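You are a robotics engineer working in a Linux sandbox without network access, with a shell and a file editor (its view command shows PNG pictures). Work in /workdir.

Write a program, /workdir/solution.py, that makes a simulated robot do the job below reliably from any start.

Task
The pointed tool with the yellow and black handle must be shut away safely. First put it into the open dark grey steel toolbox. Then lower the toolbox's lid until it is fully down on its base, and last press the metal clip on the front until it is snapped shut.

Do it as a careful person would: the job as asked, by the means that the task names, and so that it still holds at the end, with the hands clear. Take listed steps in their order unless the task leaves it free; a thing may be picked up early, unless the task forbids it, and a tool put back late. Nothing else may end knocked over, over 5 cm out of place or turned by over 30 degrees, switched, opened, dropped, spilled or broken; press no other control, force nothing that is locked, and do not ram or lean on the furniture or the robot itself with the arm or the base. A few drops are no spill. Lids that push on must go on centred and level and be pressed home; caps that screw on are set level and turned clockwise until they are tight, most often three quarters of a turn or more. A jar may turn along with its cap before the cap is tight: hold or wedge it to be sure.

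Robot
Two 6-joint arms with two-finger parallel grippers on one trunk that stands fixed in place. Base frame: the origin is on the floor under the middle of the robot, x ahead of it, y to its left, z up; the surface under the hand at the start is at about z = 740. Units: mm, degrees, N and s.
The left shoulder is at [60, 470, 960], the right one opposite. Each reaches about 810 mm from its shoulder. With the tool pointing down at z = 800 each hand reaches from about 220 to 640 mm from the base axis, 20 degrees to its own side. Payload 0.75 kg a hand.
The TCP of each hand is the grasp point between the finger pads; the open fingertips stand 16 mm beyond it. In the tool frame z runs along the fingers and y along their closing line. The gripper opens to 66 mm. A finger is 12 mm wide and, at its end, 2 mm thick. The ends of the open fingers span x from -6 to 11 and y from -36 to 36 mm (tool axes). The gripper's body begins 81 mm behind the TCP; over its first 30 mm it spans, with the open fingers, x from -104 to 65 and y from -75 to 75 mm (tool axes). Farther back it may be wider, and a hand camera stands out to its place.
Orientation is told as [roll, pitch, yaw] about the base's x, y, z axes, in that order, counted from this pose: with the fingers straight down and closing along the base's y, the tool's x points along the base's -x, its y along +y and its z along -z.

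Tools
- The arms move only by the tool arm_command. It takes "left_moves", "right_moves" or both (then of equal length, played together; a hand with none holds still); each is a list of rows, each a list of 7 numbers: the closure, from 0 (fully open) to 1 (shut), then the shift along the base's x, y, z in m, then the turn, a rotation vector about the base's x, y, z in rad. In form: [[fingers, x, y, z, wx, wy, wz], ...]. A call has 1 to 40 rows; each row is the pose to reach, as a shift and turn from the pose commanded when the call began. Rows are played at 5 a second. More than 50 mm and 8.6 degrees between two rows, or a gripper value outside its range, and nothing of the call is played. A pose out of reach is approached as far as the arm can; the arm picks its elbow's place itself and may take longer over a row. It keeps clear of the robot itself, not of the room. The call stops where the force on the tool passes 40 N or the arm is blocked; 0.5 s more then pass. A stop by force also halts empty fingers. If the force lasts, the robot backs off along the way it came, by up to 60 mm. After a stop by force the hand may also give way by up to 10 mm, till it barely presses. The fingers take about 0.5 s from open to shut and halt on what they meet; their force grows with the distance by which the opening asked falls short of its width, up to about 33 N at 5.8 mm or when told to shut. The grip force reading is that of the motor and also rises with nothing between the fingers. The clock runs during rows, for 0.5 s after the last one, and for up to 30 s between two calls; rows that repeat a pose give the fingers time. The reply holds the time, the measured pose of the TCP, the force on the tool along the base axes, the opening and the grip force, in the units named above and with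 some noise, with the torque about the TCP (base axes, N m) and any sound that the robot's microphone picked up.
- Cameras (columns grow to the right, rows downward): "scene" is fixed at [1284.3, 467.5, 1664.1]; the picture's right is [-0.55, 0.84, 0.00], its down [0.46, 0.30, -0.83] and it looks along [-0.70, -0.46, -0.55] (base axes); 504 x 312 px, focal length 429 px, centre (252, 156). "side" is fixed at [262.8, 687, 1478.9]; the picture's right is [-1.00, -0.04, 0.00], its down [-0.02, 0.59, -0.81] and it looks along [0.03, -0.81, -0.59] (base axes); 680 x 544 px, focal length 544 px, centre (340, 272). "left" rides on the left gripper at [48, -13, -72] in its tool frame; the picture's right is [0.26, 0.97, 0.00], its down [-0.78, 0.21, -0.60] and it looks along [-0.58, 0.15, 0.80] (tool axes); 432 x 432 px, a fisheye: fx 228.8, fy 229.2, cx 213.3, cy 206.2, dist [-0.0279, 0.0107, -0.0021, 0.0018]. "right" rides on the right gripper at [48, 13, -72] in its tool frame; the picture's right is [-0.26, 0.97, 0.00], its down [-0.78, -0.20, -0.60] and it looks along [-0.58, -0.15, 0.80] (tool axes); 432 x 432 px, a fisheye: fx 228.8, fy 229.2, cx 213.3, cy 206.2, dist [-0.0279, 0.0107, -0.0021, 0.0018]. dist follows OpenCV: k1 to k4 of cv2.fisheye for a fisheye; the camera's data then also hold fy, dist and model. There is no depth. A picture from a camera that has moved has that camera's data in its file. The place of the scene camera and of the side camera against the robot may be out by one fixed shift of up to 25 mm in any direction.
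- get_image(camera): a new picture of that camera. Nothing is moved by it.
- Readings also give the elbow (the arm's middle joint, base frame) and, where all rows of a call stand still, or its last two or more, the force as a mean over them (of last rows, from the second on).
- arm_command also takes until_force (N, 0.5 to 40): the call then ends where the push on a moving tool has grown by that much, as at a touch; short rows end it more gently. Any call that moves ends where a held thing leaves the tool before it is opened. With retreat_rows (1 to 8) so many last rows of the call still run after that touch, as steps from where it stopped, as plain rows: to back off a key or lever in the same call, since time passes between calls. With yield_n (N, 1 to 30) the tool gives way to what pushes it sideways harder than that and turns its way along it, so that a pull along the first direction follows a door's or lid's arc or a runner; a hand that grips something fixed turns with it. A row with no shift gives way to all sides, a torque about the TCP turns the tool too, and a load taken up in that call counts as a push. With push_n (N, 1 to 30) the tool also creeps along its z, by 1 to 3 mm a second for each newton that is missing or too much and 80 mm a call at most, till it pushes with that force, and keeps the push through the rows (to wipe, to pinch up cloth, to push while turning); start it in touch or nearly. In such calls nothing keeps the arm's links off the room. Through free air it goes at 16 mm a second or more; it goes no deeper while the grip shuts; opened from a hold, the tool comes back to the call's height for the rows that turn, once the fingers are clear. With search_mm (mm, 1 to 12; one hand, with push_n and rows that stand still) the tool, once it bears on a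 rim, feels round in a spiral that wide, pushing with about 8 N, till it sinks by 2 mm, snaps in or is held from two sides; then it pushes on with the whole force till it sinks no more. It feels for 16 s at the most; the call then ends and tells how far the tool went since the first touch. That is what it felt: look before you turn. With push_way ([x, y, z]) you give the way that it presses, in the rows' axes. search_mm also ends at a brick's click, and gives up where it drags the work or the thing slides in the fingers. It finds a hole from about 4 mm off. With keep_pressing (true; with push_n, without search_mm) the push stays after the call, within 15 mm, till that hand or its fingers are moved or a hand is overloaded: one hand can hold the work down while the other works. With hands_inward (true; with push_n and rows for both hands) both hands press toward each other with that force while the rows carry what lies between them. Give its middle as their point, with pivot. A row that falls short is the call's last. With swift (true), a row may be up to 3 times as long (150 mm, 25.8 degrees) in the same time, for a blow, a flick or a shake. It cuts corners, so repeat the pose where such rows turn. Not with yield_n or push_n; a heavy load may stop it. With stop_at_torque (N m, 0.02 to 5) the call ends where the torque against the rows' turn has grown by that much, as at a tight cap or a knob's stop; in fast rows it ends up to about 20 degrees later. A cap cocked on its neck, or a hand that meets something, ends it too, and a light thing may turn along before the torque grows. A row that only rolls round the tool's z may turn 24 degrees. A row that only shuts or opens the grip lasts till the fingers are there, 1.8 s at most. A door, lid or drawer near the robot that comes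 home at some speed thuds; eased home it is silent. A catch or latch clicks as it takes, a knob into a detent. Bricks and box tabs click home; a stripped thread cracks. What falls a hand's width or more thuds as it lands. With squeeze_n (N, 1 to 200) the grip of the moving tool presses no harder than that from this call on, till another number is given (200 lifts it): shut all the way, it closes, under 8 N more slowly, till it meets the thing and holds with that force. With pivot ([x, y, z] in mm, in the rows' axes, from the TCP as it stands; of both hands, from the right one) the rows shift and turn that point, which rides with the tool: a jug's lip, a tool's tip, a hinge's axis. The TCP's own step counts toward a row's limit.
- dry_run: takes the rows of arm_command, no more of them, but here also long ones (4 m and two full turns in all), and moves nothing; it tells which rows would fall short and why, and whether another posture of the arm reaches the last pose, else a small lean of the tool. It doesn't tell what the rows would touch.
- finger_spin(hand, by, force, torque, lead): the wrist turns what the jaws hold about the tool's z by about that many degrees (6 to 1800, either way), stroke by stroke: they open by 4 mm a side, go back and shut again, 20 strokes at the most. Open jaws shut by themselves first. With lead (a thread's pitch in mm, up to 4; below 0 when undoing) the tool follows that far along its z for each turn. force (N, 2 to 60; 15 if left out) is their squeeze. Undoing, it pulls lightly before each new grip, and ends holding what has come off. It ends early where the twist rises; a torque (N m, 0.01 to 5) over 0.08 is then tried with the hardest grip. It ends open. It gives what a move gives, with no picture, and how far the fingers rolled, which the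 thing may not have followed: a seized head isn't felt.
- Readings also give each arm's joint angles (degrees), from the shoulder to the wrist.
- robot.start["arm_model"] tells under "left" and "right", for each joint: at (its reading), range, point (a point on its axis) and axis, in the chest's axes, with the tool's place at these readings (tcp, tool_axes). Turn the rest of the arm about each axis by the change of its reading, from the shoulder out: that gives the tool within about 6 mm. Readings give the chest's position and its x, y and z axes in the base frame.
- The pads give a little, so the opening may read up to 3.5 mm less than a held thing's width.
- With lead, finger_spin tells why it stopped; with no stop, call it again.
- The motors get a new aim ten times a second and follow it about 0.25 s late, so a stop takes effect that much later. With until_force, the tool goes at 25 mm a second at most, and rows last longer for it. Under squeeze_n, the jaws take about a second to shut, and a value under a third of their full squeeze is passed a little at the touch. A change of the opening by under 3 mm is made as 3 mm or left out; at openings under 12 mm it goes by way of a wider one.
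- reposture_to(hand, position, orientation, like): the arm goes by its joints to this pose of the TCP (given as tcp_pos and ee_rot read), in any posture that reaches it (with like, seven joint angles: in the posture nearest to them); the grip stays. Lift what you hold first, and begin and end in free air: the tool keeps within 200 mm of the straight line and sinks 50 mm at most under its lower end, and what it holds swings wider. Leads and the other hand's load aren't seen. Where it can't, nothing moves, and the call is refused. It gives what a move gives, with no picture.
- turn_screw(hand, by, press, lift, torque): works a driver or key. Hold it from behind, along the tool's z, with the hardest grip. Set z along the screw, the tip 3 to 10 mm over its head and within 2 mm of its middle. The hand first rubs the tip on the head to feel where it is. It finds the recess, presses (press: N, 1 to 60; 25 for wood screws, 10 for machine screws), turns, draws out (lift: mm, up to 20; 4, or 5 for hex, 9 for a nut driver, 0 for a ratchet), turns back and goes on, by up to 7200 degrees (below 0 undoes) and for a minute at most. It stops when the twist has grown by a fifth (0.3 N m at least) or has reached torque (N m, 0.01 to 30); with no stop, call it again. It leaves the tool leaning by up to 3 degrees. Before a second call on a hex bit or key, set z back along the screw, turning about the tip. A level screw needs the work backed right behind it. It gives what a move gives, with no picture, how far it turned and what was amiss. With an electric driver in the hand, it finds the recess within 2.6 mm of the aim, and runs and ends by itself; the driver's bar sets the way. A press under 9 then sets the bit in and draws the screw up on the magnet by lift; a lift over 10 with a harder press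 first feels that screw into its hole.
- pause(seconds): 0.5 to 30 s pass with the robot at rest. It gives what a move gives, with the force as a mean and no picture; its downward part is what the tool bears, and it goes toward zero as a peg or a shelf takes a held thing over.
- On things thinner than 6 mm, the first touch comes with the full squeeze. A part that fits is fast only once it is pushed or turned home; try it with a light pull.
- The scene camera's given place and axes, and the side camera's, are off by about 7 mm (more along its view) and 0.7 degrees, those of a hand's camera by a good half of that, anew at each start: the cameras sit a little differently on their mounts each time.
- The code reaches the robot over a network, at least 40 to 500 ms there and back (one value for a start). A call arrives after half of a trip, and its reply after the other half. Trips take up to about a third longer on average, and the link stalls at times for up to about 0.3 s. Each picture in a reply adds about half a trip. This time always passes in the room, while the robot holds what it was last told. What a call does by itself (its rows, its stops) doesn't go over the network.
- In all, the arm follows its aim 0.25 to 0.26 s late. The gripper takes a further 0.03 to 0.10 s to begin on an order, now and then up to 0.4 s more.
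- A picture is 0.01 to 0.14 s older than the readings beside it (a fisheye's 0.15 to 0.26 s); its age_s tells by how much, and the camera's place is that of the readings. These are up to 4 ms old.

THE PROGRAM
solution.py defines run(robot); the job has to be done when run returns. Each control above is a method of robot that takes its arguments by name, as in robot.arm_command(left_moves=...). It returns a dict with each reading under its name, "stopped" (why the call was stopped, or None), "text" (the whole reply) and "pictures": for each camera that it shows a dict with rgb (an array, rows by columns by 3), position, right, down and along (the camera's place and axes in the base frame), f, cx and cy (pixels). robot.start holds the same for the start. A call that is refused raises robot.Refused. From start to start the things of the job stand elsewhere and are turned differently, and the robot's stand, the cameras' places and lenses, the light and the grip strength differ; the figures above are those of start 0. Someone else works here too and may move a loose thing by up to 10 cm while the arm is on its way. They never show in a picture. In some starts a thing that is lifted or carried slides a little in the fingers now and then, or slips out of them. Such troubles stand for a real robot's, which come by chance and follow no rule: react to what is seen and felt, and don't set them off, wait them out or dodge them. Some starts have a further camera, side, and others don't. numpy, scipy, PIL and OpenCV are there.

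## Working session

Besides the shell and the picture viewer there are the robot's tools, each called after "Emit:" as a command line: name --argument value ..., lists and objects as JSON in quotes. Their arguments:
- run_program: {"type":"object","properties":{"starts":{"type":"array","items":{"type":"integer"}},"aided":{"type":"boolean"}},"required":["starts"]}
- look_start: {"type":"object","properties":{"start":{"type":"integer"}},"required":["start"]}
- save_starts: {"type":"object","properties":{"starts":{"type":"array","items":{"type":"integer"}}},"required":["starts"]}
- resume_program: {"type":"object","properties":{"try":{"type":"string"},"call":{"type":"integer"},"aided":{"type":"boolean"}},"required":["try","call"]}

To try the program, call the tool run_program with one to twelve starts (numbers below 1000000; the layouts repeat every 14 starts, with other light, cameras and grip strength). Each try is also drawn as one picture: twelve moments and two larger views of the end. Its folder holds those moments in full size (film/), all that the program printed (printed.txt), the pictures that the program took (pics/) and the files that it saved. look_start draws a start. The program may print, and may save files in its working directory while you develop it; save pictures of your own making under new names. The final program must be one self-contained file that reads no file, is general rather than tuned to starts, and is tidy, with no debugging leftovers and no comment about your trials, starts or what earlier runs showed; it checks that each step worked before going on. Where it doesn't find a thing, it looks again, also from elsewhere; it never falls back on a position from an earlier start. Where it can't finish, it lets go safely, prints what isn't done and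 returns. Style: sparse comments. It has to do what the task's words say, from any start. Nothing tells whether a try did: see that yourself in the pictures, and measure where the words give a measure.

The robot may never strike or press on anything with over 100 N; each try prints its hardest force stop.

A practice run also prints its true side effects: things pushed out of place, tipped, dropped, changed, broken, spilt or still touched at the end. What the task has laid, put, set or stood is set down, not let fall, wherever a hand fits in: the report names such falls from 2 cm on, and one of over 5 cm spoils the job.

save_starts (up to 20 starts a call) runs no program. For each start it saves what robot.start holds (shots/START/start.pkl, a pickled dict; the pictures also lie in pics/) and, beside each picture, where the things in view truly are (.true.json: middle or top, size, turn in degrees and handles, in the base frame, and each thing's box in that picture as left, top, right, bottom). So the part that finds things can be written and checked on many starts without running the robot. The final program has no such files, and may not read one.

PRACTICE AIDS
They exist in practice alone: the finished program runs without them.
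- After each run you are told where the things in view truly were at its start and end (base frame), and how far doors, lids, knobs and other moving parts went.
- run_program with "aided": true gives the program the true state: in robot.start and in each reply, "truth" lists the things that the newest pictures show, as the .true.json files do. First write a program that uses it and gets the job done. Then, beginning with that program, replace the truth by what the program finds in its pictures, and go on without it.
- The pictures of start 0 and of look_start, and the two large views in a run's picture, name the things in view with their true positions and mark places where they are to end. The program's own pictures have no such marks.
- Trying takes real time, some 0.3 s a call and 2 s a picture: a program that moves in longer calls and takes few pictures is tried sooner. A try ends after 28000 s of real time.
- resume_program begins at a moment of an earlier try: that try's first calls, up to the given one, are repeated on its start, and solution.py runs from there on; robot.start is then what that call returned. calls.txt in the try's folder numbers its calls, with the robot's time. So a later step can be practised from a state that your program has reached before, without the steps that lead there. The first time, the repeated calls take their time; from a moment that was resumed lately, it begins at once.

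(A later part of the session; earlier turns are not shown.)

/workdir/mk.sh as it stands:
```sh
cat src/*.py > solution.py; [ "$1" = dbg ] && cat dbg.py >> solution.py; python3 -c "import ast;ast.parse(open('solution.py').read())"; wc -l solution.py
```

```bash
cd /workdir && cat src/d_job.py
```

```text
# ---------------------------------------------------------------- the job

MEETING = np.array([390.0, 90.0, 985.0])
LID_GRIP = -195.0
LATCH_UP = 12.0
LIGHT_PUSH = dict(push_n=4, push_way=[0, 0, -1])


def clear_of_rim(pose):
    return backed(raised(pose, 80), 85)


def dipped(dip):
    """Fingers toward the box's back and so many degrees down, closing along its length."""
    return frame([np.cos(rad(dip)), 0, -np.sin(rad(dip))], -UP)


def lid_pose(angle, lean, short=0, up=24):
    """Open fingers around the lid's front edge, in the box frame."""
    out = np.interp(angle, [26, 55, 85, LID_OPEN], [190, 183, 183, 192]) + short
    lean = rad(np.interp(angle, [20, 45, LID_OPEN], [0, 5, lean]))
    dip = rad(angle + np.interp(angle, [0, 26], [10, -2]))
    z = np.array([np.cos(lean) * np.cos(dip), np.sin(lean), -np.cos(lean) * np.sin(dip)])
    return on_lid(out, LID_GRIP, up, angle), frame(z, -LEFT)


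def rim_pose(depth, height):
    """The lower fingertip so far behind the box's front and so high over its rim, in the box frame."""
    R = lid_pose(0, 0)[1]
    tip = np.array([depth - HALF_X, LID_GRIP + 17, RIM + height])
    return tip - 16 * R[:, 2] + 33 * R[:, 1] * np.sign(R[2, 1]), R


def pinch_pose(angle, steep, lean):
    """Fingers at both edges of the clip, in the box frame."""
    dip = np.interp(angle, [LATCH_UP, LATCH_OPEN], [54, steep])
    return on_latch(76, 0, 8, angle), rot(AHEAD * rad(lean)) @ dipped(dip)


def press_pose(front, dip, swing):
    """The fingertips so far in front of the shut clip's upper end, in the box frame."""
    R = rot(UP * rad(swing)) @ dipped(dip)
    return on_latch(78, 0, 15 + front, 0) - 16 * R[:, 2], R


class Job:
    def __init__(self, robot):
        self.robot = robot
        self.arms = self.left, self.right = Arm(robot, "left"), Arm(robot, "right")
        self.left.other, self.right.other = self.right, self.left
        self.fixed = [name for name in robot.start["pictures"] if name not in ("left", "right")]
        self.watched = None  # a fixed camera's name and the box as it shows there
        self.room = None
        self.picked_at = None
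        self.tried = []
        self.shove = 36

    def fixed_view(self, name):
        return View(self.robot.get_image(camera=name)["pictures"][name])

    @staticmethod
    def park(arm):
        arm.travel((np.array([310.0, 400.0 * arm.side, 1060.0]), DOWN), within=40, grip=0.0)

    # ---- the box

    def find_box(self):
        views = {name: self.fixed_view(name) for name in self.fixed}
        for shift in (100, 100, None):
            score, box, name = max(((*search_box(view), name) for name, view in views.items()), key=lambda f: f[0])
            if score > 0.25:
                break
            if shift is None:
                raise Failed("the open toolbox is nowhere to be seen")
            for arm in self.arms:
                arm.move((arm.p + shift * arm.side * LEFT, arm.R))
            views = {**{name: self.fixed_view(name) for name in self.fixed}, **{a.name: a.look() for a in self.arms}}
        self.watched = (name, box) if name in self.fixed else None
        for arm in self.arms:
            arm.box = Toolbox([*box.origin[:2], TABLE], box.yaw)
        for arm in self.arms:
            arm.sight_box(20)

    def follow_box(self):
        """Tells whether the box has been moved, and if so moves both arms' boxes along."""
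        if self.watched is None or not self.right.box.lid_known:
            return False
        name, was = self.watched
        was.lid, was.latch = self.right.box.lid, self.right.box.latch
        view = self.fixed_view(name)
        stayed = fit_box(view, was, was.origin + UP * RIM, np.r_[5, 5, 5, rad([0.8] * 3)], 0)[1]
        score, now = search_box(view, was)
        if score < max(stayed + 0.06, 0.28):
            return False
        self.watched = name, now
        for arm in self.arms:
            arm.box = arm.box.moved((now.origin - was.origin) * [1, 1, 0], now.yaw - was.yaw)
        return True

    def face_box(self, arm, pose_of, lids=None, grip=None):
        """Goes to a pose near the box and measures the box from there, from farther back if need be."""
        for back in (0, 50, 110):
            arm.travel(backed(pose_of(), back), grip=grip)
            if self.follow_box():
                arm.travel(backed(pose_of(), back))
            view, fits = arm.sight_box(12 + back / 5, lids, 0.33 - back / 1600)
            if fits:
                return view
        raise Failed("the toolbox does not show where it should")

    def look_inside(self, y=-120):
        arm = self.right
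        return self.face_box(arm, lambda: arm.pointing_at(arm.box.world([10, y, 0]), 290, -arm.box.R[:, 1]), grip=0.0)

    def note(self, **state):
        for arm in self.arms:
            vars(arm.box).update(state)

    # ---- the tool

    def viewpoints(self):
        for name in self.fixed:
            yield self.fixed_view(name)
        for arm, x, y in ((self.left, 400, 230), (self.left, 330, 60), (self.right, 280, -180), (self.left, 480, 420),
                          (self.right, 340, -400)):
            try:
                arm.travel(arm.pointing_at(np.array([x, y, TABLE]), 300), within=40, grip=0.0)
            except Failed:
                continue
            yield arm.look()

    @staticmethod
    def plan_grasp(arm, middle, axis):
        axis = unit(axis * [1, 1, 0])
        solids = [PLATFORM, *arm.box.obstacles()]
        points = skin(52)
        body = points[points[:, 2] < -40]
        options = []
        for side, roll, pitch in itertools.product((1, -1), range(-32, 33, 8), range(-40, 41, 10)):
            R = rot(axis * rad(roll)) @ astride(side * axis, -UP) @ rot(LEFT * rad(pitch))
            p = middle + 19 * side * axis + (tip_depth(R, 40) - 9.5) * R[:, 2] / R[2, 2]
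            room = min(clearance(points @ R.T + p, solids), (body @ R[2]).min() + 19)
            turn = norm(rotvec(R @ arm.R.T))
            if room > 0:
                cost = ((roll / 7) ** 2 + (pitch / 12) ** 2 + over(28, room, 8) + over(10, room, 3)
                        + 0.6 * turn - side * arm.side)
                pose = p, arm.tilt.T @ R
                options.append((cost, [pose, backed(pose, 130)], pose))
        return arm.easiest(options)

    def hover(self, middle, axis):
        """Brings the better hand over the tool. Gives that arm and the tool as its camera shows it, or None."""
        for _ in range(3):
            plans = [(*self.plan_grasp(arm, middle, axis), arm) for arm in self.arms]
            _, pose, arm = min(plans, key=lambda plan: plan[0] + 2 * (plan[2] is self.left))
            if pose is None:
                return None
            if norm(arm.other.p - middle) < 330:
                self.park(arm.other)
            arm.travel(backed(pose, 130), grip=0.0)
            seen = find_tool(arm.sight_box()[0], lying(TABLE + 12, 14))
            if seen is None:
                return None
            change = norm(seen[0] - middle) + 100 * norm(np.cross(seen[1], axis))
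            middle, axis = seen[:2]
            if change < 45:
                return arm, middle, axis
        return None

    def pick(self, arm, middle, axis):
        """Closes in on the tool, looking at each height, and lifts it."""
        for stand_off in (50, 14, 0, 0):
            pose = self.plan_grasp(arm, middle, axis)[1]
            if pose is None:
                raise Failed("the hand finds no room at the tool")
            if stand_off:
                arm.go(backed(pose, stand_off), within=3, grip=0.2, step=15)
            elif arm.force[2] < 11 and arm.p[2] > pose[0][2] + 3:
                arm.move(pose, grip=0.4, step=5)
            else:
                break
            view = arm.look()
            view.turn(arm.tilt)
            seen = find_tool(view, lying(middle[2], 10))
            if seen is None and stand_off == 50:
                raise Failed("the tool has gone from under the hand")
            if seen is not None:
                if norm(seen[0] - middle) + 100 * norm(np.cross(seen[1], axis)) > 35:
                    raise Failed("the tool has moved under the hand")
                middle, axis = seen[0], seen[1] * np.sign(seen[1] @ axis)
        # A leaning hand meets the table early, and gets deeper only with its fingers nearly shut.
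        lack = np.cross(axis, np.cross(middle - arm.p, axis))
        if norm(lack) > 10.5:
            arm.move((arm.p + unit(lack) * min(norm(lack) - 8, 14), arm.R), grip=0.52, step=3)
        arm.grasp(middle, arm.tilt.T @ axis)
        self.picked_at = middle, unit(axis * [1, 1, 0])
        arm.move(backed(arm.pose, 40), raised(backed(arm.pose, 40), 60), step=20)
        arm.check_hold()

    def fetch(self):
        for view in self.viewpoints():
            seen = find_tool(view, lying(TABLE + 12, 14))
            found = None if seen is None else self.hover(*seen[:2])
            if found is not None:
                return self.pick(*found)
        raise Failed("the tool is nowhere to be seen within reach")

    def hand_over(self):
        giver, taker = self.left, self.right
        middle, axis = giver.tool
        free_end = axis * np.sign(middle @ axis)
        giver.travel((MEETING, astride(AHEAD, -LEFT) @ astride(free_end, UP).T))
        giver.check_hold()
        middle, axis = giver.p + giver.R @ giver.tool[0], giver.R @ giver.tool[1]
        taken = (giver.p - middle) @ axis
        offset = np.clip(taken - np.copysign(40, taken), -33, 33)
        for stand_off in (120, 50, 0, 0, 0):
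            R = astride(axis * np.sign(axis[0]), -giver.R[:, 2])
            pose = backed((middle + offset * axis, R), stand_off + 7)
            if stand_off == 120:
                taker.travel(pose, grip=0.0)
            else:
                taker.go(pose, within=3, step=20 if stand_off else 10)
            seen = find_tool(taker.look(), near(middle, axis, 10 + stand_off / 6, 8))
            if seen is not None:
                middle, axis = seen[0], seen[1] * np.sign(seen[1] @ axis)
            elif stand_off == 50:
                raise Failed("the right hand does not see the tool in the left")
            if not stand_off and norm((middle + offset * axis - taker.p) @ taker.R - [0, 0, 7]) < 6:
                break
        taker.grasp(middle, axis)
        giver.release(0.0)
        giver.move(backed(giver.pose, 110), step=20)
        taker.check_hold()

    def plan_place(self, steady=0.0):
        """Where and how the right hand can lay the tool on the box's floor, in the box frame."""
        arm = self.right
        middle, axis = arm.tool
        lengths = np.linspace(-45, TIP, 16)
        tool, radii = middle + lengths[:, None] * axis, np.where(lengths < 50, HANDLE_RADIUS, 3)
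        hand = skin(38)
        now = arm.box.R.T @ arm.tilt @ arm.R
        shifts = block(np.arange(-60, 81, 5), np.arange(-180, 181, 10), (0,))
        limits = np.array(self.room.shape) - 1

        def floor(points):
            cells = np.clip(((points[..., :2] + [HALF_X, HALF_Y]) / CELL).astype(int), 0, limits)
            return self.room[cells[..., 0], cells[..., 1]]

        def walls(points):
            return ([HALF_X - WALL, HALF_Y - WALL] - np.abs(points[..., :2])).min(-1)

        options = []
        pitches = {0, -7 * round(np.degrees(axis[2]) / 7)}
        for side, yaw, roll, pitch in itertools.product((1, -1), (0, -15, 15), range(-24, 25, 8), pitches):
            R = arm.laying(rot(UP * rad(yaw)) @ LEFT * side, roll, pitch)
            places = shifts + UP * (WALL + max(13 - (R @ middle)[2], tip_depth(R, 36) + 1))
            parts = hand @ R.T
            height = parts[:, 2] + places[0, 2]
            laid = places[:, None] + tool @ R.T
            low, inside = (places[:, None] + parts[height < top] for top in (55, RIM + 15))
            to_lid = HALF_X - places[:, 0] - (parts[:, 0] - 0.25 * np.maximum(height - RIM, 0)).max()
            room = np.minimum.reduce([walls(inside).min(1), (walls(laid) - radii).min(1), to_lid])
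            cost = (over(32 if self.tried else 24, room, 5) + over(12, (floor(laid) - radii).min(1), 8)
                    + over(14, floor(low).min(1), 4) + steady * (1 - now[:, 0] @ R[:, 0])
                    + (roll / 18) ** 2 + (yaw / 25) ** 2 + (pitch / 12) ** 2
                    + sum(over(20, norm(places - place, axis=1), 8) for place in self.tried))
            reach = norm(arm.box.world(places - 200 * R[:, 2]) - arm.shoulder, axis=1)
            for i in np.argsort(cost + over(reach, 500, 25))[:6]:
                pose = arm.aim(places[i], R)
                if room[i] > 0:
                    options.append((cost[i], [pose, clear_of_rim(pose)], (places[i], R)))
        return arm.choose(options, "a free place in the toolbox")

    def put_down(self):
        arm = self.right
        place = self.plan_place()
        self.face_box(arm, lambda: clear_of_rim(arm.aim(*place)))
        arm.check_hold()
        place = self.plan_place(steady=2.5)
        if norm(rotvec(arm.aim(*place)[1] @ arm.R.T)) > 0.5:
            self.face_box(arm, lambda: clear_of_rim(arm.aim(*place)))
        arm.go(clear_of_rim(arm.aim(*place)))
        arm.go(raised(arm.aim(*place), 70), step=15)
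        arm.move(raised(arm.aim(*place), 25), step=12)
        self.tried.append(place[0])
        arm.lay(arm.aim(*place), slack=5 + 4 * len(self.tried))
        arm.move(raised(arm.aim(*place), 90), clear_of_rim(arm.aim(*place)), step=20)

    def tool_is_in(self, view):
        box = self.right.box
        seen = find_tool(view, lying(box.origin[2] + 22, 18))
        if seen is None:
            return False
        ends = box.local([seen[0] - 40 * seen[1], seen[0] + 40 * seen[1]])
        return (np.abs(ends) < [HALF_X, HALF_Y, RIM - 40]).all()

    def stow_tool(self):
        if self.left.tool is None and self.right.tool is None:
            view = self.look_inside()
            if self.tool_is_in(view) or self.picked_at is not None and self.tool_is_in(self.look_inside(20)):
                return
            self.room = floor_room(view, self.right.box)
            self.fetch()
        if self.left.tool is not None:
            self.hand_over()
        self.put_down()
        if not any(self.tool_is_in(self.look_inside(y)) for y in (-120, -60, -170)):
            raise Failed("the tool does not show in the toolbox")

    # ---- the lid

    def measure_lid(self):
        """Looks at the lid from outside its whole swing."""
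        arm = self.right
        view = self.face_box(arm, lambda: arm.pointing_at(arm.box.world([20, -150, 150]), 260, -arm.box.R[:, 1]),
                             [0, 65, 85, LID_OPEN], 0.0)
        self.note(lid=lid_angle(view, arm.box), lid_known=True)

    def reach_for_lid(self):
        """Puts the open fingers around the lid's edge. Gives the lean of the hand."""
        arm = self.right

        def ready(lean):
            return backed(arm.aim(*lid_pose(arm.box.lid, lean, 10, 20)), 65)

        def likely():
            return [LID_OPEN] if arm.box.lid > LID_OPEN - 4 else [arm.box.lid + a for a in (-4, 0, 4)]

        lean = arm.choose([((a / 35) ** 2, [ready(a)], a) for a in range(25, 81, 5)], "the lid")
        self.face_box(arm, lambda: (ready(lean)[0] + arm.box.R @ [-70, -25, 15], ready(lean)[1]), likely(), 0.0)
        arm.go(ready(lean), within=3, step=20)
        arm.sight_box(6, likely())
        arm.go(ready(lean), within=3, step=10)
        self.note(lid_known=False)
        arm.go(arm.aim(*lid_pose(arm.box.lid, lean)), within=6, step=10)
        return lean

    def slide_out(self):
        """Feels for the rim and draws the lower finger out along it, till the hand sinks freely."""
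        arm = self.right
        arm.move(rest=30, **LIGHT_PUSH)
        on_rim = arm.p[2]
        for _ in range(8):
            floor = max(arm.p[2] - 8, on_rim - 16)
            if not arm.move(*arm.shifted([-9.5, -1.5, -2]), step=2.5, rest=0, **LIGHT_PUSH) or arm.p[2] < floor:
                break
        sunk = on_rim - arm.p[2]
        arm.move(*arm.shifted([-7, 0, 4], [-8, 0, sunk + 10], [-25, 0, sunk + 55]), step=10)

    def lower_lid(self):
        """The upper finger tips the lid over onto the lower one, which takes it down to the rim and slides out."""
        arm = self.right
        self.park(self.left)
        if not arm.box.lid_known:
            self.measure_lid()
        if arm.box.lid == 0:
            return
        lean = self.reach_for_lid()
        # The arm's error in height fades as its wrist swings round.
        seen, level = arm.box, (TABLE + 2 - arm.box.origin[2]) * UP
        for part in np.array_split(np.linspace(seen.lid, 26, 32)[1:], 3):
            poses = []
            for angle in part:
                arm.box = seen.moved(level * np.clip((seen.lid - angle) / 40, 0, 1))
                poses.append(arm.aim(*lid_pose(angle, lean)))
            if not arm.move(*poses):
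                arm.settle(poses[-1], within=10)
        arm.go(arm.aim(*rim_pose(30, 40)), within=8, step=5)
        self.slide_out()
        self.measure_lid()
        if arm.box.lid > 0:
            raise Failed("the lid is still up")

    # ---- the clip

    @staticmethod
    def plan_pinch(arm):
        solids = [PLATFORM, *arm.box.obstacles()[:3]]
        hand = skin(56)
        options = []
        for stance in itertools.product((60, 68, 76), np.array([0, -10, -20]) * arm.side):
            poses = [arm.aim(*pinch_pose(angle, *stance)) for angle in (LATCH_OPEN, LATCH_UP)]
            room = clearance(hand @ poses[0][1].T + poses[0][0], solids)
            cost = ((stance[0] - 66) / 10) ** 2 + (stance[1] / 10) ** 2 + over(28, room, 6)
            options.append((cost, [*poses, backed(poses[0], 70)], stance))
        return arm.easiest(options)

    def swing_clip(self):
        """Takes the clip by its edges and turns it up to the lid."""
        _, stance, arm = min(((*self.plan_pinch(arm), arm) for arm in self.arms), key=lambda plan: plan[0])
        if stance is None:
            raise Failed("the clip is out of reach")

        def pinch(angle):
            return arm.aim(*pinch_pose(angle, *stance))

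        if norm(arm.other.p - pinch(LATCH_OPEN)[0]) < 300:
            self.park(arm.other)
        for _ in range(4):
            angle = latch_angle(self.face_box(arm, lambda: backed(pinch(arm.box.latch), 70), grip=0.0), arm.box)
            self.note(latch=angle)
            if angle < 2 * LATCH_UP:
                return
            arm.go(backed(pinch(angle), 35), within=3, step=15)
            arm.go(pinch(angle), step=10)
            arm.fingers(1.0, squeeze=10)
            if not 26 < arm.gap < 42:
                raise Failed("the fingers missed the clip")
            arm.move(*map(pinch, np.linspace(angle, LATCH_UP, int((angle - LATCH_UP) / 3) + 2)[1:]))
            arm.fingers(0.0)
            self.note(latch=LATCH_UP)
            arm.move(backed(arm.pose, 70), step=20)
        raise Failed("the clip does not stay up")

    def hold_lid(self):
        """Presses the lid down and draws it toward the front, so that the box stands against the push on the clip."""
        arm = self.right

        def spot():
            return arm.pointing_at(arm.box.world(on_lid(85, -118, 55, 0)), 16)

        self.face_box(arm, lambda: raised(spot(), 85), grip=0.0)
        arm.go(raised(spot(), 12), within=5, grip=1.0, step=15)
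        arm.move(spot(), step=4)
        if arm.bear_down(25, 25) and arm.lean(arm.p, -17 * arm.box.R[:, 0]):
            arm.bear_down(26, 5)
        if arm.force[2] < 12 or abs(arm.p[2] - spot()[0][2]) > 18:
            raise Failed("the lid is not felt fully down")

    def press_clip(self):
        arm = self.left
        solids = [PLATFORM, *arm.other.solids()]
        options = []
        for stance in itertools.product((45, 52, 60), (15, 0, -15, -30, -45)):
            poses = [arm.aim(*press_pose(front, *stance)) for front in (0, 45)]
            room = min(clearance(skin(10) @ R.T + p, solids) for p, R in poses)
            options.append((((stance[0] - 45) / 10) ** 2 + (stance[1] / 22) ** 2 + over(30, room, 6), poses, stance))
        stance = arm.choose(options, "the clip")

        def press(front):
            return arm.aim(*press_pose(front, *stance))

        self.note(latch=latch_angle(self.face_box(arm, lambda: backed(press(45), 35), grip=0.0), arm.box))
        if arm.box.latch > 2.5 * LATCH_UP:
            raise Failed("the clip has not been turned up")
        arm.go(press(42), within=3, grip=0.85, step=12)
        arm.heard = ""
        arm.move(press(14), step=6)
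        forward, forces = arm.box.R[:, 0], [3, 10, self.shove]
        for _ in range(15):
            front = (press(0)[0] - arm.p) @ forward
            if not forces or front < -16 or not arm.lean(press(front)[0], forces[0] * forward) or "click" in arm.heard:
                break
            if (arm.p - press(front)[0]) @ forward < 1 or len(forces) == 1:
                forces.pop(0)
        self.shove = min(self.shove + 8, 52)
        arm.withdraw()
        arm.move(backed(press(45), 35), step=15)
        self.note(latch=0)
        arm.fingers(0.0)
        view, fits = arm.sight_box()
        if "click" not in arm.heard or fits and latch_angle(view, arm.box) > LATCH_UP:
            raise Failed("the clip has not snapped shut")

    def snap_clip(self):
        if self.right.box.latch > 2 * LATCH_UP:
            self.swing_clip()
        self.hold_lid()
        self.press_clip()

    # ---- the whole

    def attempt(self, step, tries):
        """Does a step, and after a mishap takes it up again from where things stand."""
        for left in reversed(range(tries)):
            try:
                return step()
            except (Failed, self.robot.Refused):
                self.withdraw()
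                if not left:
                    raise

    def withdraw(self):
        for arm in self.arms:
            with contextlib.suppress(Failed, self.robot.Refused):
                arm.withdraw()

    def set_tool_aside(self, arm):
        options = []
        places = [self.picked_at, (arm.box.world([-175, -170, 12]), arm.box.R[:, 1])]
        for (place, way), side in itertools.product(places, (1, -1)):
            R = arm.laying(side * way)
            pose = place - R @ arm.tool[0], R
            options.append((0, [pose, raised(pose, 120)], pose))
        pose = arm.choose(options, "the table")
        arm.travel(raised(pose, 120))
        arm.go(raised(pose, 25), step=15)
        arm.lay(pose, slack=25)
        arm.withdraw()

    def stand_back(self):
        for arm in self.arms:
            with contextlib.suppress(Failed, self.robot.Refused):
                if arm.tool is not None:
                    self.set_tool_aside(arm)
                if arm.box is not None:
                    self.park(arm)


def run(robot):
    job = Job(robot)
    steps = [("find the toolbox", job.find_box, 1), ("put the tool into the toolbox", job.stow_tool, 8),
             ("lower the lid", job.lower_lid, 3), ("press the clip shut", job.snap_clip, 4)]
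    try:
        while steps:
            job.attempt(*steps[0][1:])
            steps.pop(0)
        job.withdraw()
    except (Failed, robot.Refused) as trouble:
        print(f"Not done: {', '.join(step[0] for step in steps)} ({trouble})")
    job.stand_back()
```

```bash
cd /workdir && sh mk.sh && cp solution.py final_candidate2.py && rm -rf src_v2 && cp -r src src_v2 && grep -n "print\|open(\|debug\|TODO" solution.py; awk 'length>120' solution.py | wc -l; python3 -m pyflakes solution.py 2>&1 | head; md5sum solution.py
```

```text
1384 solution.py
1383:        print(f"Not done: {', '.join(step[0] for step in steps)} ({trouble})")
0
python3.13: No module named pyflakes
7a1b1352015ed928686c91f8ba6ca44c  solution.py
```

Emit:
run_program --starts '[4004,4005,4006,4007,4008,4009,4010,4011,4012,4013,4014,4015]'

```text
start 4004: the program ran to its end; ended at 245 s after 128 calls; force stops 0; side effects: none; picture: runs/043_start4004/film.png
truly, at the start (base frame, mm): punch-down tool middle [398.0, 190.0, 752.0], turned 131.0 degrees; steel toolbox middle [483.0, -140.0, 807.0], turned -125.0 degrees; steel toolbox lid middle [613.0, -231.0, 970.0], turned to 105.0 degrees (shut 0.0, open 105.0); toolbox latch middle [319.0, -105.0, 809.0], turned to 70.0 degrees (shut 0.0, open 70.0); wire nut middle [354.0, -262.0, 755.0], turned -119.0 degrees; wire nut middle [373.0, -234.0, 755.0], turned -124.0 degrees; pull grip box middle [426.0, -192.0, 764.0], turned -127.0 degrees; white lead second plug middle [532.0, 473.0, 746.0], turned 0.0 degrees; screwdriver middle [390.0, -144.0, 756.0], turned -126.0 degrees; white lead first plug middle [572.0, 448.0, 746.0], turned 0.0 degrees; green lead second plug middle [602.0, 473.0, 746.0], turned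 0.0 degrees; white test lead middle [551.0, 324.0, 743.0]; wall plate middle [506.0, -132.0, 747.0], turned -123.0 degrees; cable stub middle [590.0, 582.0, 746.0], turned -86.0 degrees
truly, at the end (base frame, mm): steel toolbox middle [482.0, -140.0, 807.0], turned -125.0 degrees; steel toolbox lid middle [482.0, -140.0, 904.0], turned to -0.0 degrees (shut 0.0, open 105.0); toolbox latch middle [351.0, -127.0, 846.0], turned to 0.0 degrees (shut 0.0, open 70.0); white lead second plug middle [532.0, 473.0, 746.0], turned 0.0 degrees; keystone jack middle [566.0, -470.0, 755.0], turned -98.0 degrees; white test lead middle [551.0, 324.0, 743.0]; keystone jack middle [567.0, -501.0, 755.0], turned -107.0 degrees; white lead first plug middle [572.0, 448.0, 746.0], turned 0.0 degrees; keystone jack middle [571.0, -537.0, 755.0], turned -114.0 degrees; green lead second plug middle [602.0, 473.0, 746.0], turned 0.0 degrees; keystone jack middle [618.0, -472.0, 755.0], turned -108.0 degrees
truly, parts that move: steel toolbox lid turns from 0 (shut) to 105 (open) degrees: 105 at the start, -0 to 105 on the way, -0 at the end; toolbox latch turns from 0 (shut) to 70 (open) degrees: 70 at the start, -0 to 70 on the way, 0 at the end; white lead second plug latch tab turns from 0 (shut) to 7 (open) degrees: -0 at the start, -0 to -0 on the way, -0 at the end; white lead first plug latch tab turns from 0 (shut) to 7 (open) degrees: -0 at the start, -0 to -0 on the way, -0 at the end; insert press power switch turns from -24 (shut) to 24 (open) degrees: -24 at the start, -24 to -24 on the way, -24 at the end; insert press handle slides from 0 (shut) to 62 (open) mm: -0 at the start, -0 to -0 on the way, -0 at the end; cell tester test button slides from 0 (shut) to 3 (open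) mm: -0 at the start, -0 to -0 on the way, -0 at the end

start 4005: the program ran to its end; ended at 288 s after 141 calls; force stops 0; side effects: none; picture: runs/043_start4005/film.png
truly, at the start (base frame, mm): punch-down tool middle [409.0, 193.0, 752.0], turned 50.0 degrees; steel toolbox middle [483.0, -140.0, 807.0], turned -125.0 degrees; steel toolbox lid middle [613.0, -231.0, 970.0], turned to 105.0 degrees (shut 0.0, open 105.0); toolbox latch middle [319.0, -105.0, 809.0], turned to 70.0 degrees (shut 0.0, open 70.0); wire nut middle [354.0, -262.0, 755.0], turned -119.0 degrees; wire nut middle [373.0, -234.0, 755.0], turned -124.0 degrees; pull grip box middle [426.0, -192.0, 764.0], turned -127.0 degrees; white lead second plug middle [532.0, 473.0, 746.0], turned 0.0 degrees; screwdriver middle [390.0, -144.0, 756.0], turned -126.0 degrees; white lead first plug middle [572.0, 448.0, 746.0], turned 0.0 degrees; green lead second plug middle [602.0, 473.0, 746.0], turned 0.0 degrees; white test lead middle [551.0, 324.0, 743.0]; wall plate middle [506.0, -132.0, 747.0], turned -123.0 degrees; cable stub middle [590.0, 582.0, 746.0], turned -86.0 degrees
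truly, at the end (base frame, mm): punch-down tool middle [478.0, -234.0, 756.0], turned 55.0 degrees; steel toolbox middle [479.0, -139.0, 807.0], turned -126.0 degrees; steel toolbox lid middle [479.0, -139.0, 904.0], turned to -0.0 degrees (shut 0.0, open 105.0); toolbox latch middle [347.0, -124.0, 846.0], turned to 0.0 degrees (shut 0.0, open 70.0); pull grip box middle [417.0, -185.0, 764.0], turned -136.0 degrees; keystone jack middle [566.0, -470.0, 755.0], turned -98.0 degrees; keystone jack middle [567.0, -501.0, 755.0], turned -107.0 degrees; white test lead middle [551.0, 324.0, 743.0]; keystone jack middle [571.0, -537.0, 755.0], turned -114.0 degrees; keystone jack middle [618.0, -472.0, 755.0], turned -108.0 degrees; keystone jack middle [616.0, -505.0, 755.0], turned -97.0 degrees
truly, parts that move: steel toolbox lid turns from 0 (shut) to 105 (open) degrees: 105 at the start, -0 to 105 on the way, -0 at the end; toolbox latch turns from 0 (shut) to 70 (open) degrees: 70 at the start, -0 to 70 on the way, 0 at the end; cable tester test button slides from 0 (shut) to 3 (open) mm: -0 at the start, -0 to -0 on the way, -0 at the end; insert press power switch turns from -24 (shut) to 24 (open) degrees: -24 at the start, -24 to -24 on the way, -24 at the end; insert press handle slides from 0 (shut) to 62 (open) mm: -0 at the start, -0 to -0 on the way, -0 at the end; cell tester test button slides from 0 (shut) to 3 (open) mm: -0 at the start, -0 to -0 on the way, -0 at the end

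start 4006: the program ran to its end; ended at 309 s after 159 calls; force stops 2, the hardest at 40 N; side effects: none; picture: runs/043_start4006/film.png
truly, at the start (base frame, mm): punch-down tool middle [405.0, 162.0, 752.0], turned 178.0 degrees; steel toolbox middle [451.0, -114.0, 807.0], turned -130.0 degrees; steel toolbox lid middle [573.0, -215.0, 970.0], turned to 105.0 degrees (shut 0.0, open 105.0); toolbox latch middle [291.0, -66.0, 809.0], turned to 70.0 degrees (shut 0.0, open 70.0); wire nut middle [313.0, -225.0, 755.0], turned -123.0 degrees; wire nut middle [334.0, -199.0, 755.0], turned -128.0 degrees; pull grip box middle [390.0, -162.0, 764.0], turned -132.0 degrees; screwdriver middle [358.0, -111.0, 756.0], turned -131.0 degrees; wall plate middle [475.0, -108.0, 747.0], turned -127.0 degrees; outlet box middle [517.0, -35.0, 778.0], turned -130.0 degrees
truly, at the end (base frame, mm): steel toolbox middle [461.0, -123.0, 807.0], turned -131.0 degrees; steel toolbox lid middle [461.0, -123.0, 904.0], turned to -0.0 degrees (shut 0.0, open 105.0); toolbox latch middle [331.0, -97.0, 846.0], turned to 0.0 degrees (shut 0.0, open 70.0); keystone jack middle [566.0, -470.0, 755.0], turned -98.0 degrees; white test lead middle [551.0, 324.0, 743.0]; keystone jack middle [567.0, -501.0, 755.0], turned -107.0 degrees; keystone jack middle [571.0, -537.0, 755.0], turned -114.0 degrees; keystone jack middle [618.0, -472.0, 755.0], turned -108.0 degrees
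truly, parts that move: steel toolbox lid turns from 0 (shut) to 105 (open) degrees: 105 at the start, -0 to 105 on the way, -0 at the end; toolbox latch turns from 0 (shut) to 70 (open) degrees: 70 at the start, 0 to 70 on the way, 0 at the end; insert press power switch turns from -24 (shut) to 24 (open) degrees: -24 at the start, -24 to -24 on the way, -24 at the end; insert press handle slides from 0 (shut) to 62 (open) mm: -0 at the start, -0 to -0 on the way, -0 at the end

start 4007: the program ran to its end; ended at 271 s after 140 calls; force stops 0; side effects: none; picture: runs/043_start4007/film.png
truly, at the start (base frame, mm): punch-down tool middle [467.0, 195.0, 752.0], turned 4.0 degrees; steel toolbox middle [461.0, -104.0, 807.0], turned -127.0 degrees; steel toolbox lid middle [588.0, -200.0, 970.0], turned to 105.0 degrees (shut 0.0, open 105.0); toolbox latch middle [299.0, -63.0, 809.0], turned to 70.0 degrees (shut 0.0, open 70.0); wire nut middle [328.0, -221.0, 755.0], turned -121.0 degrees; wire nut middle [348.0, -194.0, 755.0], turned -126.0 degrees; pull grip box middle [402.0, -154.0, 764.0], turned -129.0 degrees; screwdriver middle [368.0, -105.0, 756.0], turned -128.0 degrees; wall plate middle [485.0, -97.0, 747.0], turned -125.0 degrees; outlet box middle [523.0, -23.0, 778.0], turned -127.0 degrees
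truly, at the end (base frame, mm): steel toolbox middle [450.0, -101.0, 807.0], turned -130.0 degrees; steel toolbox lid middle [450.0, -101.0, 904.0], turned to -0.0 degrees (shut 0.0, open 105.0); toolbox latch middle [320.0, -77.0, 846.0], turned to 0.0 degrees (shut 0.0, open 70.0); keystone jack middle [566.0, -420.0, 755.0], turned -98.0 degrees; white test lead middle [551.0, 374.0, 743.0]; keystone jack middle [567.0, -451.0, 755.0], turned -107.0 degrees; keystone jack middle [571.0, -487.0, 755.0], turned -114.0 degrees; white lead first plug middle [572.0, 498.0, 746.0], turned 0.0 degrees; keystone jack middle [618.0, -422.0, 755.0], turned -108.0 degrees; keystone jack middle [616.0, -455.0, 755.0], turned -97.0 degrees; jacks bin middle [615.0, -460.0, 762.0], turned -90.0 degrees
truly, parts that move: steel toolbox lid turns from 0 (shut) to 105 (open) degrees: 105 at the start, -0 to 105 on the way, -0 at the end; toolbox latch turns from 0 (shut) to 70 (open) degrees: 70 at the start, -0 to 70 on the way, 0 at the end; insert press power switch turns from -24 (shut) to 24 (open) degrees: -24 at the start, -24 to -24 on the way, -24 at the end; insert press handle slides from 0 (shut) to 62 (open) mm: -0 at the start, -0 to -0 on the way, -0 at the end

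start 4008: the program ran to its end; ended at 274 s after 125 calls; force stops 0; side effects: none; picture: runs/043_start4008/film.png
truly, at the start (base frame, mm): punch-down tool middle [408.0, 221.0, 752.0], turned 153.0 degrees; steel toolbox middle [457.0, -105.0, 807.0], turned -97.0 degrees; steel toolbox lid middle [615.0, -124.0, 970.0], turned to 105.0 degrees (shut 0.0, open 105.0); toolbox latch middle [296.0, -152.0, 809.0], turned to 70.0 degrees (shut 0.0, open 70.0); wire nut middle [402.0, -274.0, 755.0], turned -90.0 degrees; wire nut middle [405.0, -240.0, 755.0], turned -96.0 degrees; pull grip box middle [432.0, -178.0, 764.0], turned -99.0 degrees; screwdriver middle [377.0, -153.0, 756.0], turned -98.0 degrees; white lead second plug middle [532.0, 523.0, 746.0], turned 0.0 degrees; white lead first plug middle [572.0, 498.0, 746.0], turned 0.0 degrees; white test lead middle [551.0, 374.0, 743.0]; green lead second plug middle [602.0, 523.0, 746.0], turned 0.0 degrees; wall plate middle [474.0, -87.0, 747.0], turned -94.0 degrees
truly, at the end (base frame, mm): steel toolbox middle [457.0, -105.0, 807.0], turned -97.0 degrees; steel toolbox lid middle [457.0, -105.0, 904.0], turned to -0.0 degrees (shut 0.0, open 105.0); toolbox latch middle [335.0, -156.0, 846.0], turned to 0.0 degrees (shut 0.0, open 70.0); keystone jack middle [566.0, -420.0, 755.0], turned -98.0 degrees; keystone jack middle [567.0, -451.0, 755.0], turned -107.0 degrees; white test lead middle [551.0, 374.0, 743.0]; white lead second plug middle [532.0, 523.0, 746.0], turned 0.0 degrees; keystone jack middle [571.0, -487.0, 755.0], turned -114.0 degrees; white lead first plug middle [572.0, 498.0, 746.0], turned 0.0 degrees; keystone jack middle [618.0, -422.0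, 755.0], turned -108.0 degrees; keystone jack middle [616.0, -454.0, 755.0], turned -97.0 degrees; jacks bin middle [615.0, -460.0, 762.0], turned -90.0 degrees
truly, parts that move: steel toolbox lid turns from 0 (shut) to 105 (open) degrees: 105 at the start, -0 to 105 on the way, -0 at the end; toolbox latch turns from 0 (shut) to 70 (open) degrees: 70 at the start, -0 to 70 on the way, 0 at the end; white lead second plug latch tab turns from 0 (shut) to 7 (open) degrees: -0 at the start, -0 to -0 on the way, -0 at the end; white lead first plug latch tab turns from 0 (shut) to 7 (open) degrees: -0 at the start, -0 to -0 on the way, -0 at the end; insert press handle slides from 0 (shut) to 62 (open) mm: -0 at the start, -0 to -0 on the way, -0 at the end

start 4009: the program ran to its end; ended at 318 s after 148 calls; force stops 1, the hardest at 40 N; side effects: none; picture: runs/043_start4009/film.png
truly, at the start (base frame, mm): punch-down tool middle [460.0, 194.0, 752.0], turned -7.0 degrees; steel toolbox middle [483.0, -90.0, 807.0], turned -125.0 degrees; steel toolbox lid middle [613.0, -181.0, 970.0], turned to 105.0 degrees (shut 0.0, open 105.0); toolbox latch middle [319.0, -55.0, 809.0], turned to 70.0 degrees (shut 0.0, open 70.0); wire nut middle [354.0, -212.0, 755.0], turned -119.0 degrees; wire nut middle [373.0, -184.0, 755.0], turned -124.0 degrees; pull grip box middle [426.0, -142.0, 764.0], turned -127.0 degrees; screwdriver middle [390.0, -94.0, 756.0], turned -126.0 degrees
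truly, at the end (base frame, mm): punch-down tool middle [462.0, -177.0, 756.0], turned 54.0 degrees; steel toolbox middle [482.0, -90.0, 807.0], turned -128.0 degrees; steel toolbox lid middle [482.0, -90.0, 904.0], turned to -0.0 degrees (shut 0.0, open 105.0); toolbox latch middle [350.0, -71.0, 846.0], turned to 0.0 degrees (shut 0.0, open 70.0); keystone jack middle [566.0, -420.0, 755.0], turned -98.0 degrees; white test lead middle [551.0, 374.0, 743.0]; keystone jack middle [567.0, -451.0, 755.0], turned -107.0 degrees; white lead second plug middle [532.0, 523.0, 746.0], turned 0.0 degrees; keystone jack middle [571.0, -487.0, 755.0], turned -114.0 degrees; pull grip box middle [422.0, -140.0, 764.0], turned -130.0 degrees; white lead first plug middle [572.0, 498.0, 746.0], turned 0.0 degrees; keystone jack middle [618.0, -422.0, 755.0], turned -108.0 degrees; keystone jack middle [616.0, -454.0, 755.0], turned -97.0 degrees; jacks bin middle [615.0, -460.0, 762.0], turned -90.0 degrees
truly, parts that move: steel toolbox lid turns from 0 (shut) to 105 (open) degrees: 105 at the start, -0 to 105 on the way, -0 at the end; toolbox latch turns from 0 (shut) to 70 (open) degrees: 70 at the start, 0 to 70 on the way, 0 at the end; insert press power switch turns from -24 (shut) to 24 (open) degrees: -24 at the start, -24 to -24 on the way, -24 at the end; insert press handle slides from 0 (shut) to 62 (open) mm: -0 at the start, -0 to -0 on the way, -0 at the end; cell tester test button slides from 0 (shut) to 3 (open) mm: -0 at the start, -0 to -0 on the way, -0 at the end

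start 4010: the program ran to its end; ended at 301 s after 134 calls; force stops 1, the hardest at 40 N; side effects: none; picture: runs/043_start4010/film.png
truly, at the start (base frame, mm): punch-down tool middle [379.0, 269.0, 752.0], turned 167.0 degrees; steel toolbox middle [483.0, -40.0, 807.0], turned -125.0 degrees; steel toolbox lid middle [613.0, -131.0, 970.0], turned to 105.0 degrees (shut 0.0, open 105.0); toolbox latch middle [319.0, -5.0, 809.0], turned to 70.0 degrees (shut 0.0, open 70.0); wire nut middle [354.0, -162.0, 755.0], turned -119.0 degrees; wire nut middle [373.0, -134.0, 755.0], turned -124.0 degrees; pull grip box middle [426.0, -92.0, 764.0], turned -127.0 degrees; screwdriver middle [390.0, -44.0, 756.0], turned -126.0 degrees; outlet box middle [542.0, 44.0, 778.0], turned -125.0 degrees
truly, at the end (base frame, mm): steel toolbox middle [482.0, -39.0, 807.0], turned -125.0 degrees; steel toolbox lid middle [481.0, -39.0, 904.0], turned to -0.0 degrees (shut 0.0, open 105.0); toolbox latch middle [350.0, -25.0, 846.0], turned to 0.0 degrees (shut 0.0, open 70.0); white test lead middle [551.0, 424.0, 743.0]; keystone jack middle [566.0, -370.0, 755.0], turned -98.0 degrees; keystone jack middle [567.0, -401.0, 755.0], turned -107.0 degrees; keystone jack middle [571.0, -437.0, 755.0], turned -114.0 degrees; white lead first plug middle [572.0, 548.0, 746.0], turned 0.0 degrees; keystone jack middle [616.0, -405.0, 755.0], turned -97.0 degrees; jacks bin middle [615.0, -410.0, 762.0], turned -90.0 degrees; keystone jack middle [618.0, -372.0, 755.0], turned -108.0 degrees; keystone jack middle [620.0, -441.0, 755.0], turned -65.0 degrees
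truly, parts that move: steel toolbox lid turns from 0 (shut) to 105 (open) degrees: 105 at the start, -0 to 105 on the way, -0 at the end; toolbox latch turns from 0 (shut) to 70 (open) degrees: 70 at the start, -0 to 70 on the way, 0 at the end; insert press power switch turns from -24 (shut) to 24 (open) degrees: -24 at the start, -24 to -24 on the way, -24 at the end; insert press handle slides from 0 (shut) to 62 (open) mm: -0 at the start, -0 to -0 on the way, -0 at the end; cell tester test button slides from 0 (shut) to 3 (open) mm: -0 at the start, -0 to -0 on the way, -0 at the end

start 4011: the program ran to its end; ended at 248 s after 128 calls; force stops 0; side effects: none; picture: runs/043_start4011/film.png
truly, at the start (base frame, mm): punch-down tool middle [435.0, 249.0, 752.0], turned 117.0 degrees; steel toolbox middle [533.0, -90.0, 807.0], turned -125.0 degrees; steel toolbox lid middle [663.0, -181.0, 970.0], turned to 105.0 degrees (shut 0.0, open 105.0); toolbox latch middle [369.0, -55.0, 809.0], turned to 70.0 degrees (shut 0.0, open 70.0); wire nut middle [404.0, -212.0, 755.0], turned -119.0 degrees; wire nut middle [423.0, -184.0, 755.0], turned -124.0 degrees; pull grip box middle [476.0, -142.0, 764.0], turned -127.0 degrees; screwdriver middle [440.0, -94.0, 756.0], turned -126.0 degrees
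truly, at the end (base frame, mm): punch-down tool middle [519.0, -183.0, 756.0], turned 55.0 degrees; steel toolbox middle [533.0, -89.0, 807.0], turned -125.0 degrees; steel toolbox lid middle [533.0, -89.0, 904.0], turned to -0.0 degrees (shut 0.0, open 105.0); toolbox latch middle [401.0, -76.0, 846.0], turned to 0.0 degrees (shut 0.0, open 70.0); wire nut middle [404.0, -211.0, 755.0], turned -119.0 degrees; wire nut middle [422.0, -183.0, 755.0], turned -124.0 degrees; pull grip box middle [476.0, -142.0, 764.0], turned -127.0 degrees; white test lead middle [601.0, 374.0, 743.0]; keystone jack middle [616.0, -420.0, 755.0], turned -98.0 degrees; keystone jack middle [617.0, -451.0, 755.0], turned -107.0 degrees
truly, parts that move: steel toolbox lid turns from 0 (shut) to 105 (open) degrees: 105 at the start, -0 to 105 on the way, -0 at the end; toolbox latch turns from 0 (shut) to 70 (open) degrees: 70 at the start, -0 to 70 on the way, 0 at the end; insert press power switch turns from -24 (shut) to 24 (open) degrees: -24 at the start, -24 to -24 on the way, -24 at the end; insert press handle slides from 0 (shut) to 62 (open) mm: -0 at the start, -0 to -0 on the way, -0 at the end; cell tester test button slides from 0 (shut) to 3 (open) mm: -0 at the start, -0 to -0 on the way, -0 at the end

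start 4012: the program ran to its end; ended at 263 s after 132 calls; force stops 1, the hardest at 43 N; side effects: none; picture: runs/043_start4012/film.png
truly, at the start (base frame, mm): punch-down tool middle [412.0, 256.0, 752.0], turned 7.0 degrees; steel toolbox middle [483.0, -40.0, 807.0], turned -125.0 degrees; steel toolbox lid middle [613.0, -131.0, 970.0], turned to 105.0 degrees (shut 0.0, open 105.0); toolbox latch middle [319.0, -5.0, 809.0], turned to 70.0 degrees (shut 0.0, open 70.0); wire nut middle [354.0, -162.0, 755.0], turned -119.0 degrees; wire nut middle [373.0, -134.0, 755.0], turned -124.0 degrees; pull grip box middle [426.0, -92.0, 764.0], turned -127.0 degrees; screwdriver middle [390.0, -44.0, 756.0], turned -126.0 degrees
truly, at the end (base frame, mm): punch-down tool middle [464.0, -139.0, 756.0], turned 53.0 degrees; steel toolbox middle [481.0, -41.0, 807.0], turned -127.0 degrees; steel toolbox lid middle [481.0, -41.0, 904.0], turned to -0.0 degrees (shut 0.0, open 105.0); toolbox latch middle [350.0, -23.0, 846.0], turned to 0.0 degrees (shut 0.0, open 70.0); white test lead middle [551.0, 424.0, 743.0]; keystone jack middle [566.0, -370.0, 755.0], turned -98.0 degrees; keystone jack middle [567.0, -401.0, 755.0], turned -107.0 degrees; keystone jack middle [571.0, -437.0, 755.0], turned -114.0 degrees; white lead second plug middle [532.0, 573.0, 746.0], turned 0.0 degrees; white lead first plug middle [572.0, 548.0, 746.0], turned 0.0 degrees; keystone jack middle [616.0, -405.0, 755.0], turned -97.0 degrees; jacks bin middle [615.0, -410.0, 762.0], turned -90.0 degrees; keystone jack middle [618.0, -372.0, 755.0], turned -108.0 degrees; keystone jack middle [620.0, -441.0, 755.0], turned -65.0 degrees
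truly, parts that move: steel toolbox lid turns from 0 (shut) to 105 (open) degrees: 105 at the start, -0 to 105 on the way, -0 at the end; toolbox latch turns from 0 (shut) to 70 (open) degrees: 70 at the start, 0 to 70 on the way, 0 at the end; insert press power switch turns from -24 (shut) to 24 (open) degrees: -24 at the start, -24 to -24 on the way, -24 at the end; insert press handle slides from 0 (shut) to 62 (open) mm: -0 at the start, -0 to -0 on the way, -0 at the end; cell tester test button slides from 0 (shut) to 3 (open) mm: -0 at the start, -0 to -0 on the way, -0 at the end

start 4013: the program ran to its end; ended at 279 s after 131 calls; force stops 0; side effects: none; picture: runs/043_start4013/film.png
truly, at the start (base frame, mm): punch-down tool middle [413.0, 198.0, 752.0], turned 121.0 degrees; steel toolbox middle [483.0, -140.0, 807.0], turned -125.0 degrees; steel toolbox lid middle [613.0, -231.0, 970.0], turned to 105.0 degrees (shut 0.0, open 105.0); toolbox latch middle [319.0, -105.0, 809.0], turned to 70.0 degrees (shut 0.0, open 70.0); wire nut middle [354.0, -262.0, 755.0], turned -119.0 degrees; wire nut middle [373.0, -234.0, 755.0], turned -124.0 degrees; pull grip box middle [426.0, -192.0, 764.0], turned -127.0 degrees; white lead second plug middle [532.0, 473.0, 746.0], turned 0.0 degrees; white lead first plug middle [572.0, 448.0, 746.0], turned 0.0 degrees; screwdriver middle [390.0, -144.0, 756.0], turned -126.0 degrees; green lead second plug middle [602.0, 473.0, 746.0], turned 0.0 degrees; white test lead middle [551.0, 324.0, 743.0]; cable stub middle [590.0, 582.0, 746.0], turned -85.0 degrees
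truly, at the end (base frame, mm): steel toolbox middle [473.0, -140.0, 807.0], turned -127.0 degrees; steel toolbox lid middle [473.0, -140.0, 904.0], turned to -0.0 degrees (shut 0.0, open 105.0); toolbox latch middle [341.0, -123.0, 846.0], turned to 0.0 degrees (shut 0.0, open 70.0); white lead second plug middle [532.0, 473.0, 746.0], turned 0.0 degrees; keystone jack middle [566.0, -470.0, 755.0], turned -98.0 degrees; white test lead middle [551.0, 324.0, 743.0]; keystone jack middle [567.0, -501.0, 755.0], turned -107.0 degrees; white lead first plug middle [572.0, 448.0, 746.0], turned 0.0 degrees; keystone jack middle [571.0, -537.0, 755.0], turned -114.0 degrees; green lead second plug middle [602.0, 473.0, 746.0], turned 0.0 degrees; keystone jack middle [618.0, -472.0, 755.0], turned -108.0 degrees
truly, parts that move: steel toolbox lid turns from 0 (shut) to 105 (open) degrees: 105 at the start, -0 to 105 on the way, -0 at the end; toolbox latch turns from 0 (shut) to 70 (open) degrees: 70 at the start, -0 to 70 on the way, 0 at the end; white lead first plug latch tab turns from 0 (shut) to 7 (open) degrees: -0 at the start, -0 to -0 on the way, -0 at the end; insert press handle slides from 0 (shut) to 62 (open) mm: -0 at the start, -0 to -0 on the way, -0 at the end; insert press power switch turns from -24 (shut) to 24 (open) degrees: -24 at the start, -24 to -24 on the way, -24 at the end; green lead second plug latch tab turns from 0 (shut) to 7 (open) degrees: -0 at the start, -0 to -0 on the way, -0 at the end; cell tester test button slides from 0 (shut) to 3 (open) mm: -0 at the start, -0 to -0 on the way, -0 at the end

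start 4014: the program ran to its end; ended at 303 s after 134 calls; force stops 1, the hardest at 40 N; side effects: none; picture: runs/043_start4014/film.png
truly, at the start (base frame, mm): punch-down tool middle [471.0, 273.0, 752.0], turned 159.0 degrees; steel toolbox middle [533.0, -40.0, 807.0], turned -125.0 degrees; steel toolbox lid middle [663.0, -131.0, 970.0], turned to 105.0 degrees (shut 0.0, open 105.0); toolbox latch middle [369.0, -5.0, 809.0], turned to 70.0 degrees (shut 0.0, open 70.0); wire nut middle [404.0, -162.0, 755.0], turned -119.0 degrees; wire nut middle [423.0, -134.0, 755.0], turned -124.0 degrees; pull grip box middle [476.0, -92.0, 764.0], turned -127.0 degrees; screwdriver middle [440.0, -44.0, 756.0], turned -126.0 degrees
truly, at the end (base frame, mm): steel toolbox middle [524.0, -38.0, 807.0], turned -127.0 degrees; steel toolbox lid middle [524.0, -38.0, 904.0], turned to -0.0 degrees (shut 0.0, open 105.0); toolbox latch middle [392.0, -20.0, 846.0], turned to 0.0 degrees (shut 0.0, open 70.0); white test lead middle [601.0, 424.0, 743.0]; keystone jack middle [617.0, -401.0, 755.0], turned -107.0 degrees; keystone jack middle [616.0, -370.0, 755.0], turned -98.0 degrees; keystone jack middle [621.0, -437.0, 755.0], turned -114.0 degrees
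truly, parts that move: steel toolbox lid turns from 0 (shut) to 105 (open) degrees: 105 at the start, -0 to 105 on the way, -0 at the end; toolbox latch turns from 0 (shut) to 70 (open) degrees: 70 at the start, -0 to 70 on the way, 0 at the end; insert press power switch turns from -24 (shut) to 24 (open) degrees: -24 at the start, -24 to -24 on the way, -24 at the end; white lead first plug latch tab turns from 0 (shut) to 7 (open) degrees: -0 at the start, -0 to -0 on the way, -0 at the end; white lead second plug latch tab turns from 0 (shut) to 7 (open) degrees: -0 at the start, -0 to -0 on the way, -0 at the end; insert press handle slides from 0 (shut) to 62 (open) mm: -0 at the start, -0 to -0 on the way, -0 at the end; cell tester test button slides from 0 (shut) to 3 (open) mm: -0 at the start, -0 to -0 on the way, -0 at the end

start 4015: the program ran to its end; ended at 296 s after 135 calls; force stops 0; side effects: none; picture: runs/043_start4015/film.png
truly, at the start (base frame, mm): punch-down tool middle [469.0, 219.0, 752.0], turned 3.0 degrees; steel toolbox middle [533.0, -90.0, 807.0], turned -125.0 degrees; steel toolbox lid middle [663.0, -181.0, 970.0], turned to 105.0 degrees (shut 0.0, open 105.0); toolbox latch middle [369.0, -55.0, 809.0], turned to 70.0 degrees (shut 0.0, open 70.0); wire nut middle [404.0, -212.0, 755.0], turned -119.0 degrees; wire nut middle [423.0, -184.0, 755.0], turned -124.0 degrees; pull grip box middle [476.0, -142.0, 764.0], turned -127.0 degrees; screwdriver middle [440.0, -94.0, 756.0], turned -126.0 degrees
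truly, at the end (base frame, mm): steel toolbox middle [525.0, -88.0, 807.0], turned -127.0 degrees; steel toolbox lid middle [525.0, -88.0, 904.0], turned to -0.0 degrees (shut 0.0, open 105.0); toolbox latch middle [394.0, -71.0, 846.0], turned to 0.0 degrees (shut 0.0, open 70.0); keystone jack middle [616.0, -420.0, 755.0], turned -98.0 degrees; white test lead middle [601.0, 374.0, 743.0]; keystone jack middle [617.0, -451.0, 755.0], turned -107.0 degrees
truly, parts that move: steel toolbox lid turns from 0 (shut) to 105 (open) degrees: 105 at the start, -0 to 105 on the way, -0 at the end; toolbox latch turns from 0 (shut) to 70 (open) degrees: 70 at the start, -0 to 70 on the way, 0 at the end; insert press power switch turns from -24 (shut) to 24 (open) degrees: -24 at the start, -24 to -24 on the way, -24 at the end; insert press handle slides from 0 (shut) to 62 (open) mm: -0 at the start, -0 to -0 on the way, -0 at the end; cell tester test button slides from 0 (shut) to 3 (open) mm: -0 at the start, -0 to -0 on the way, -0 at the end
```

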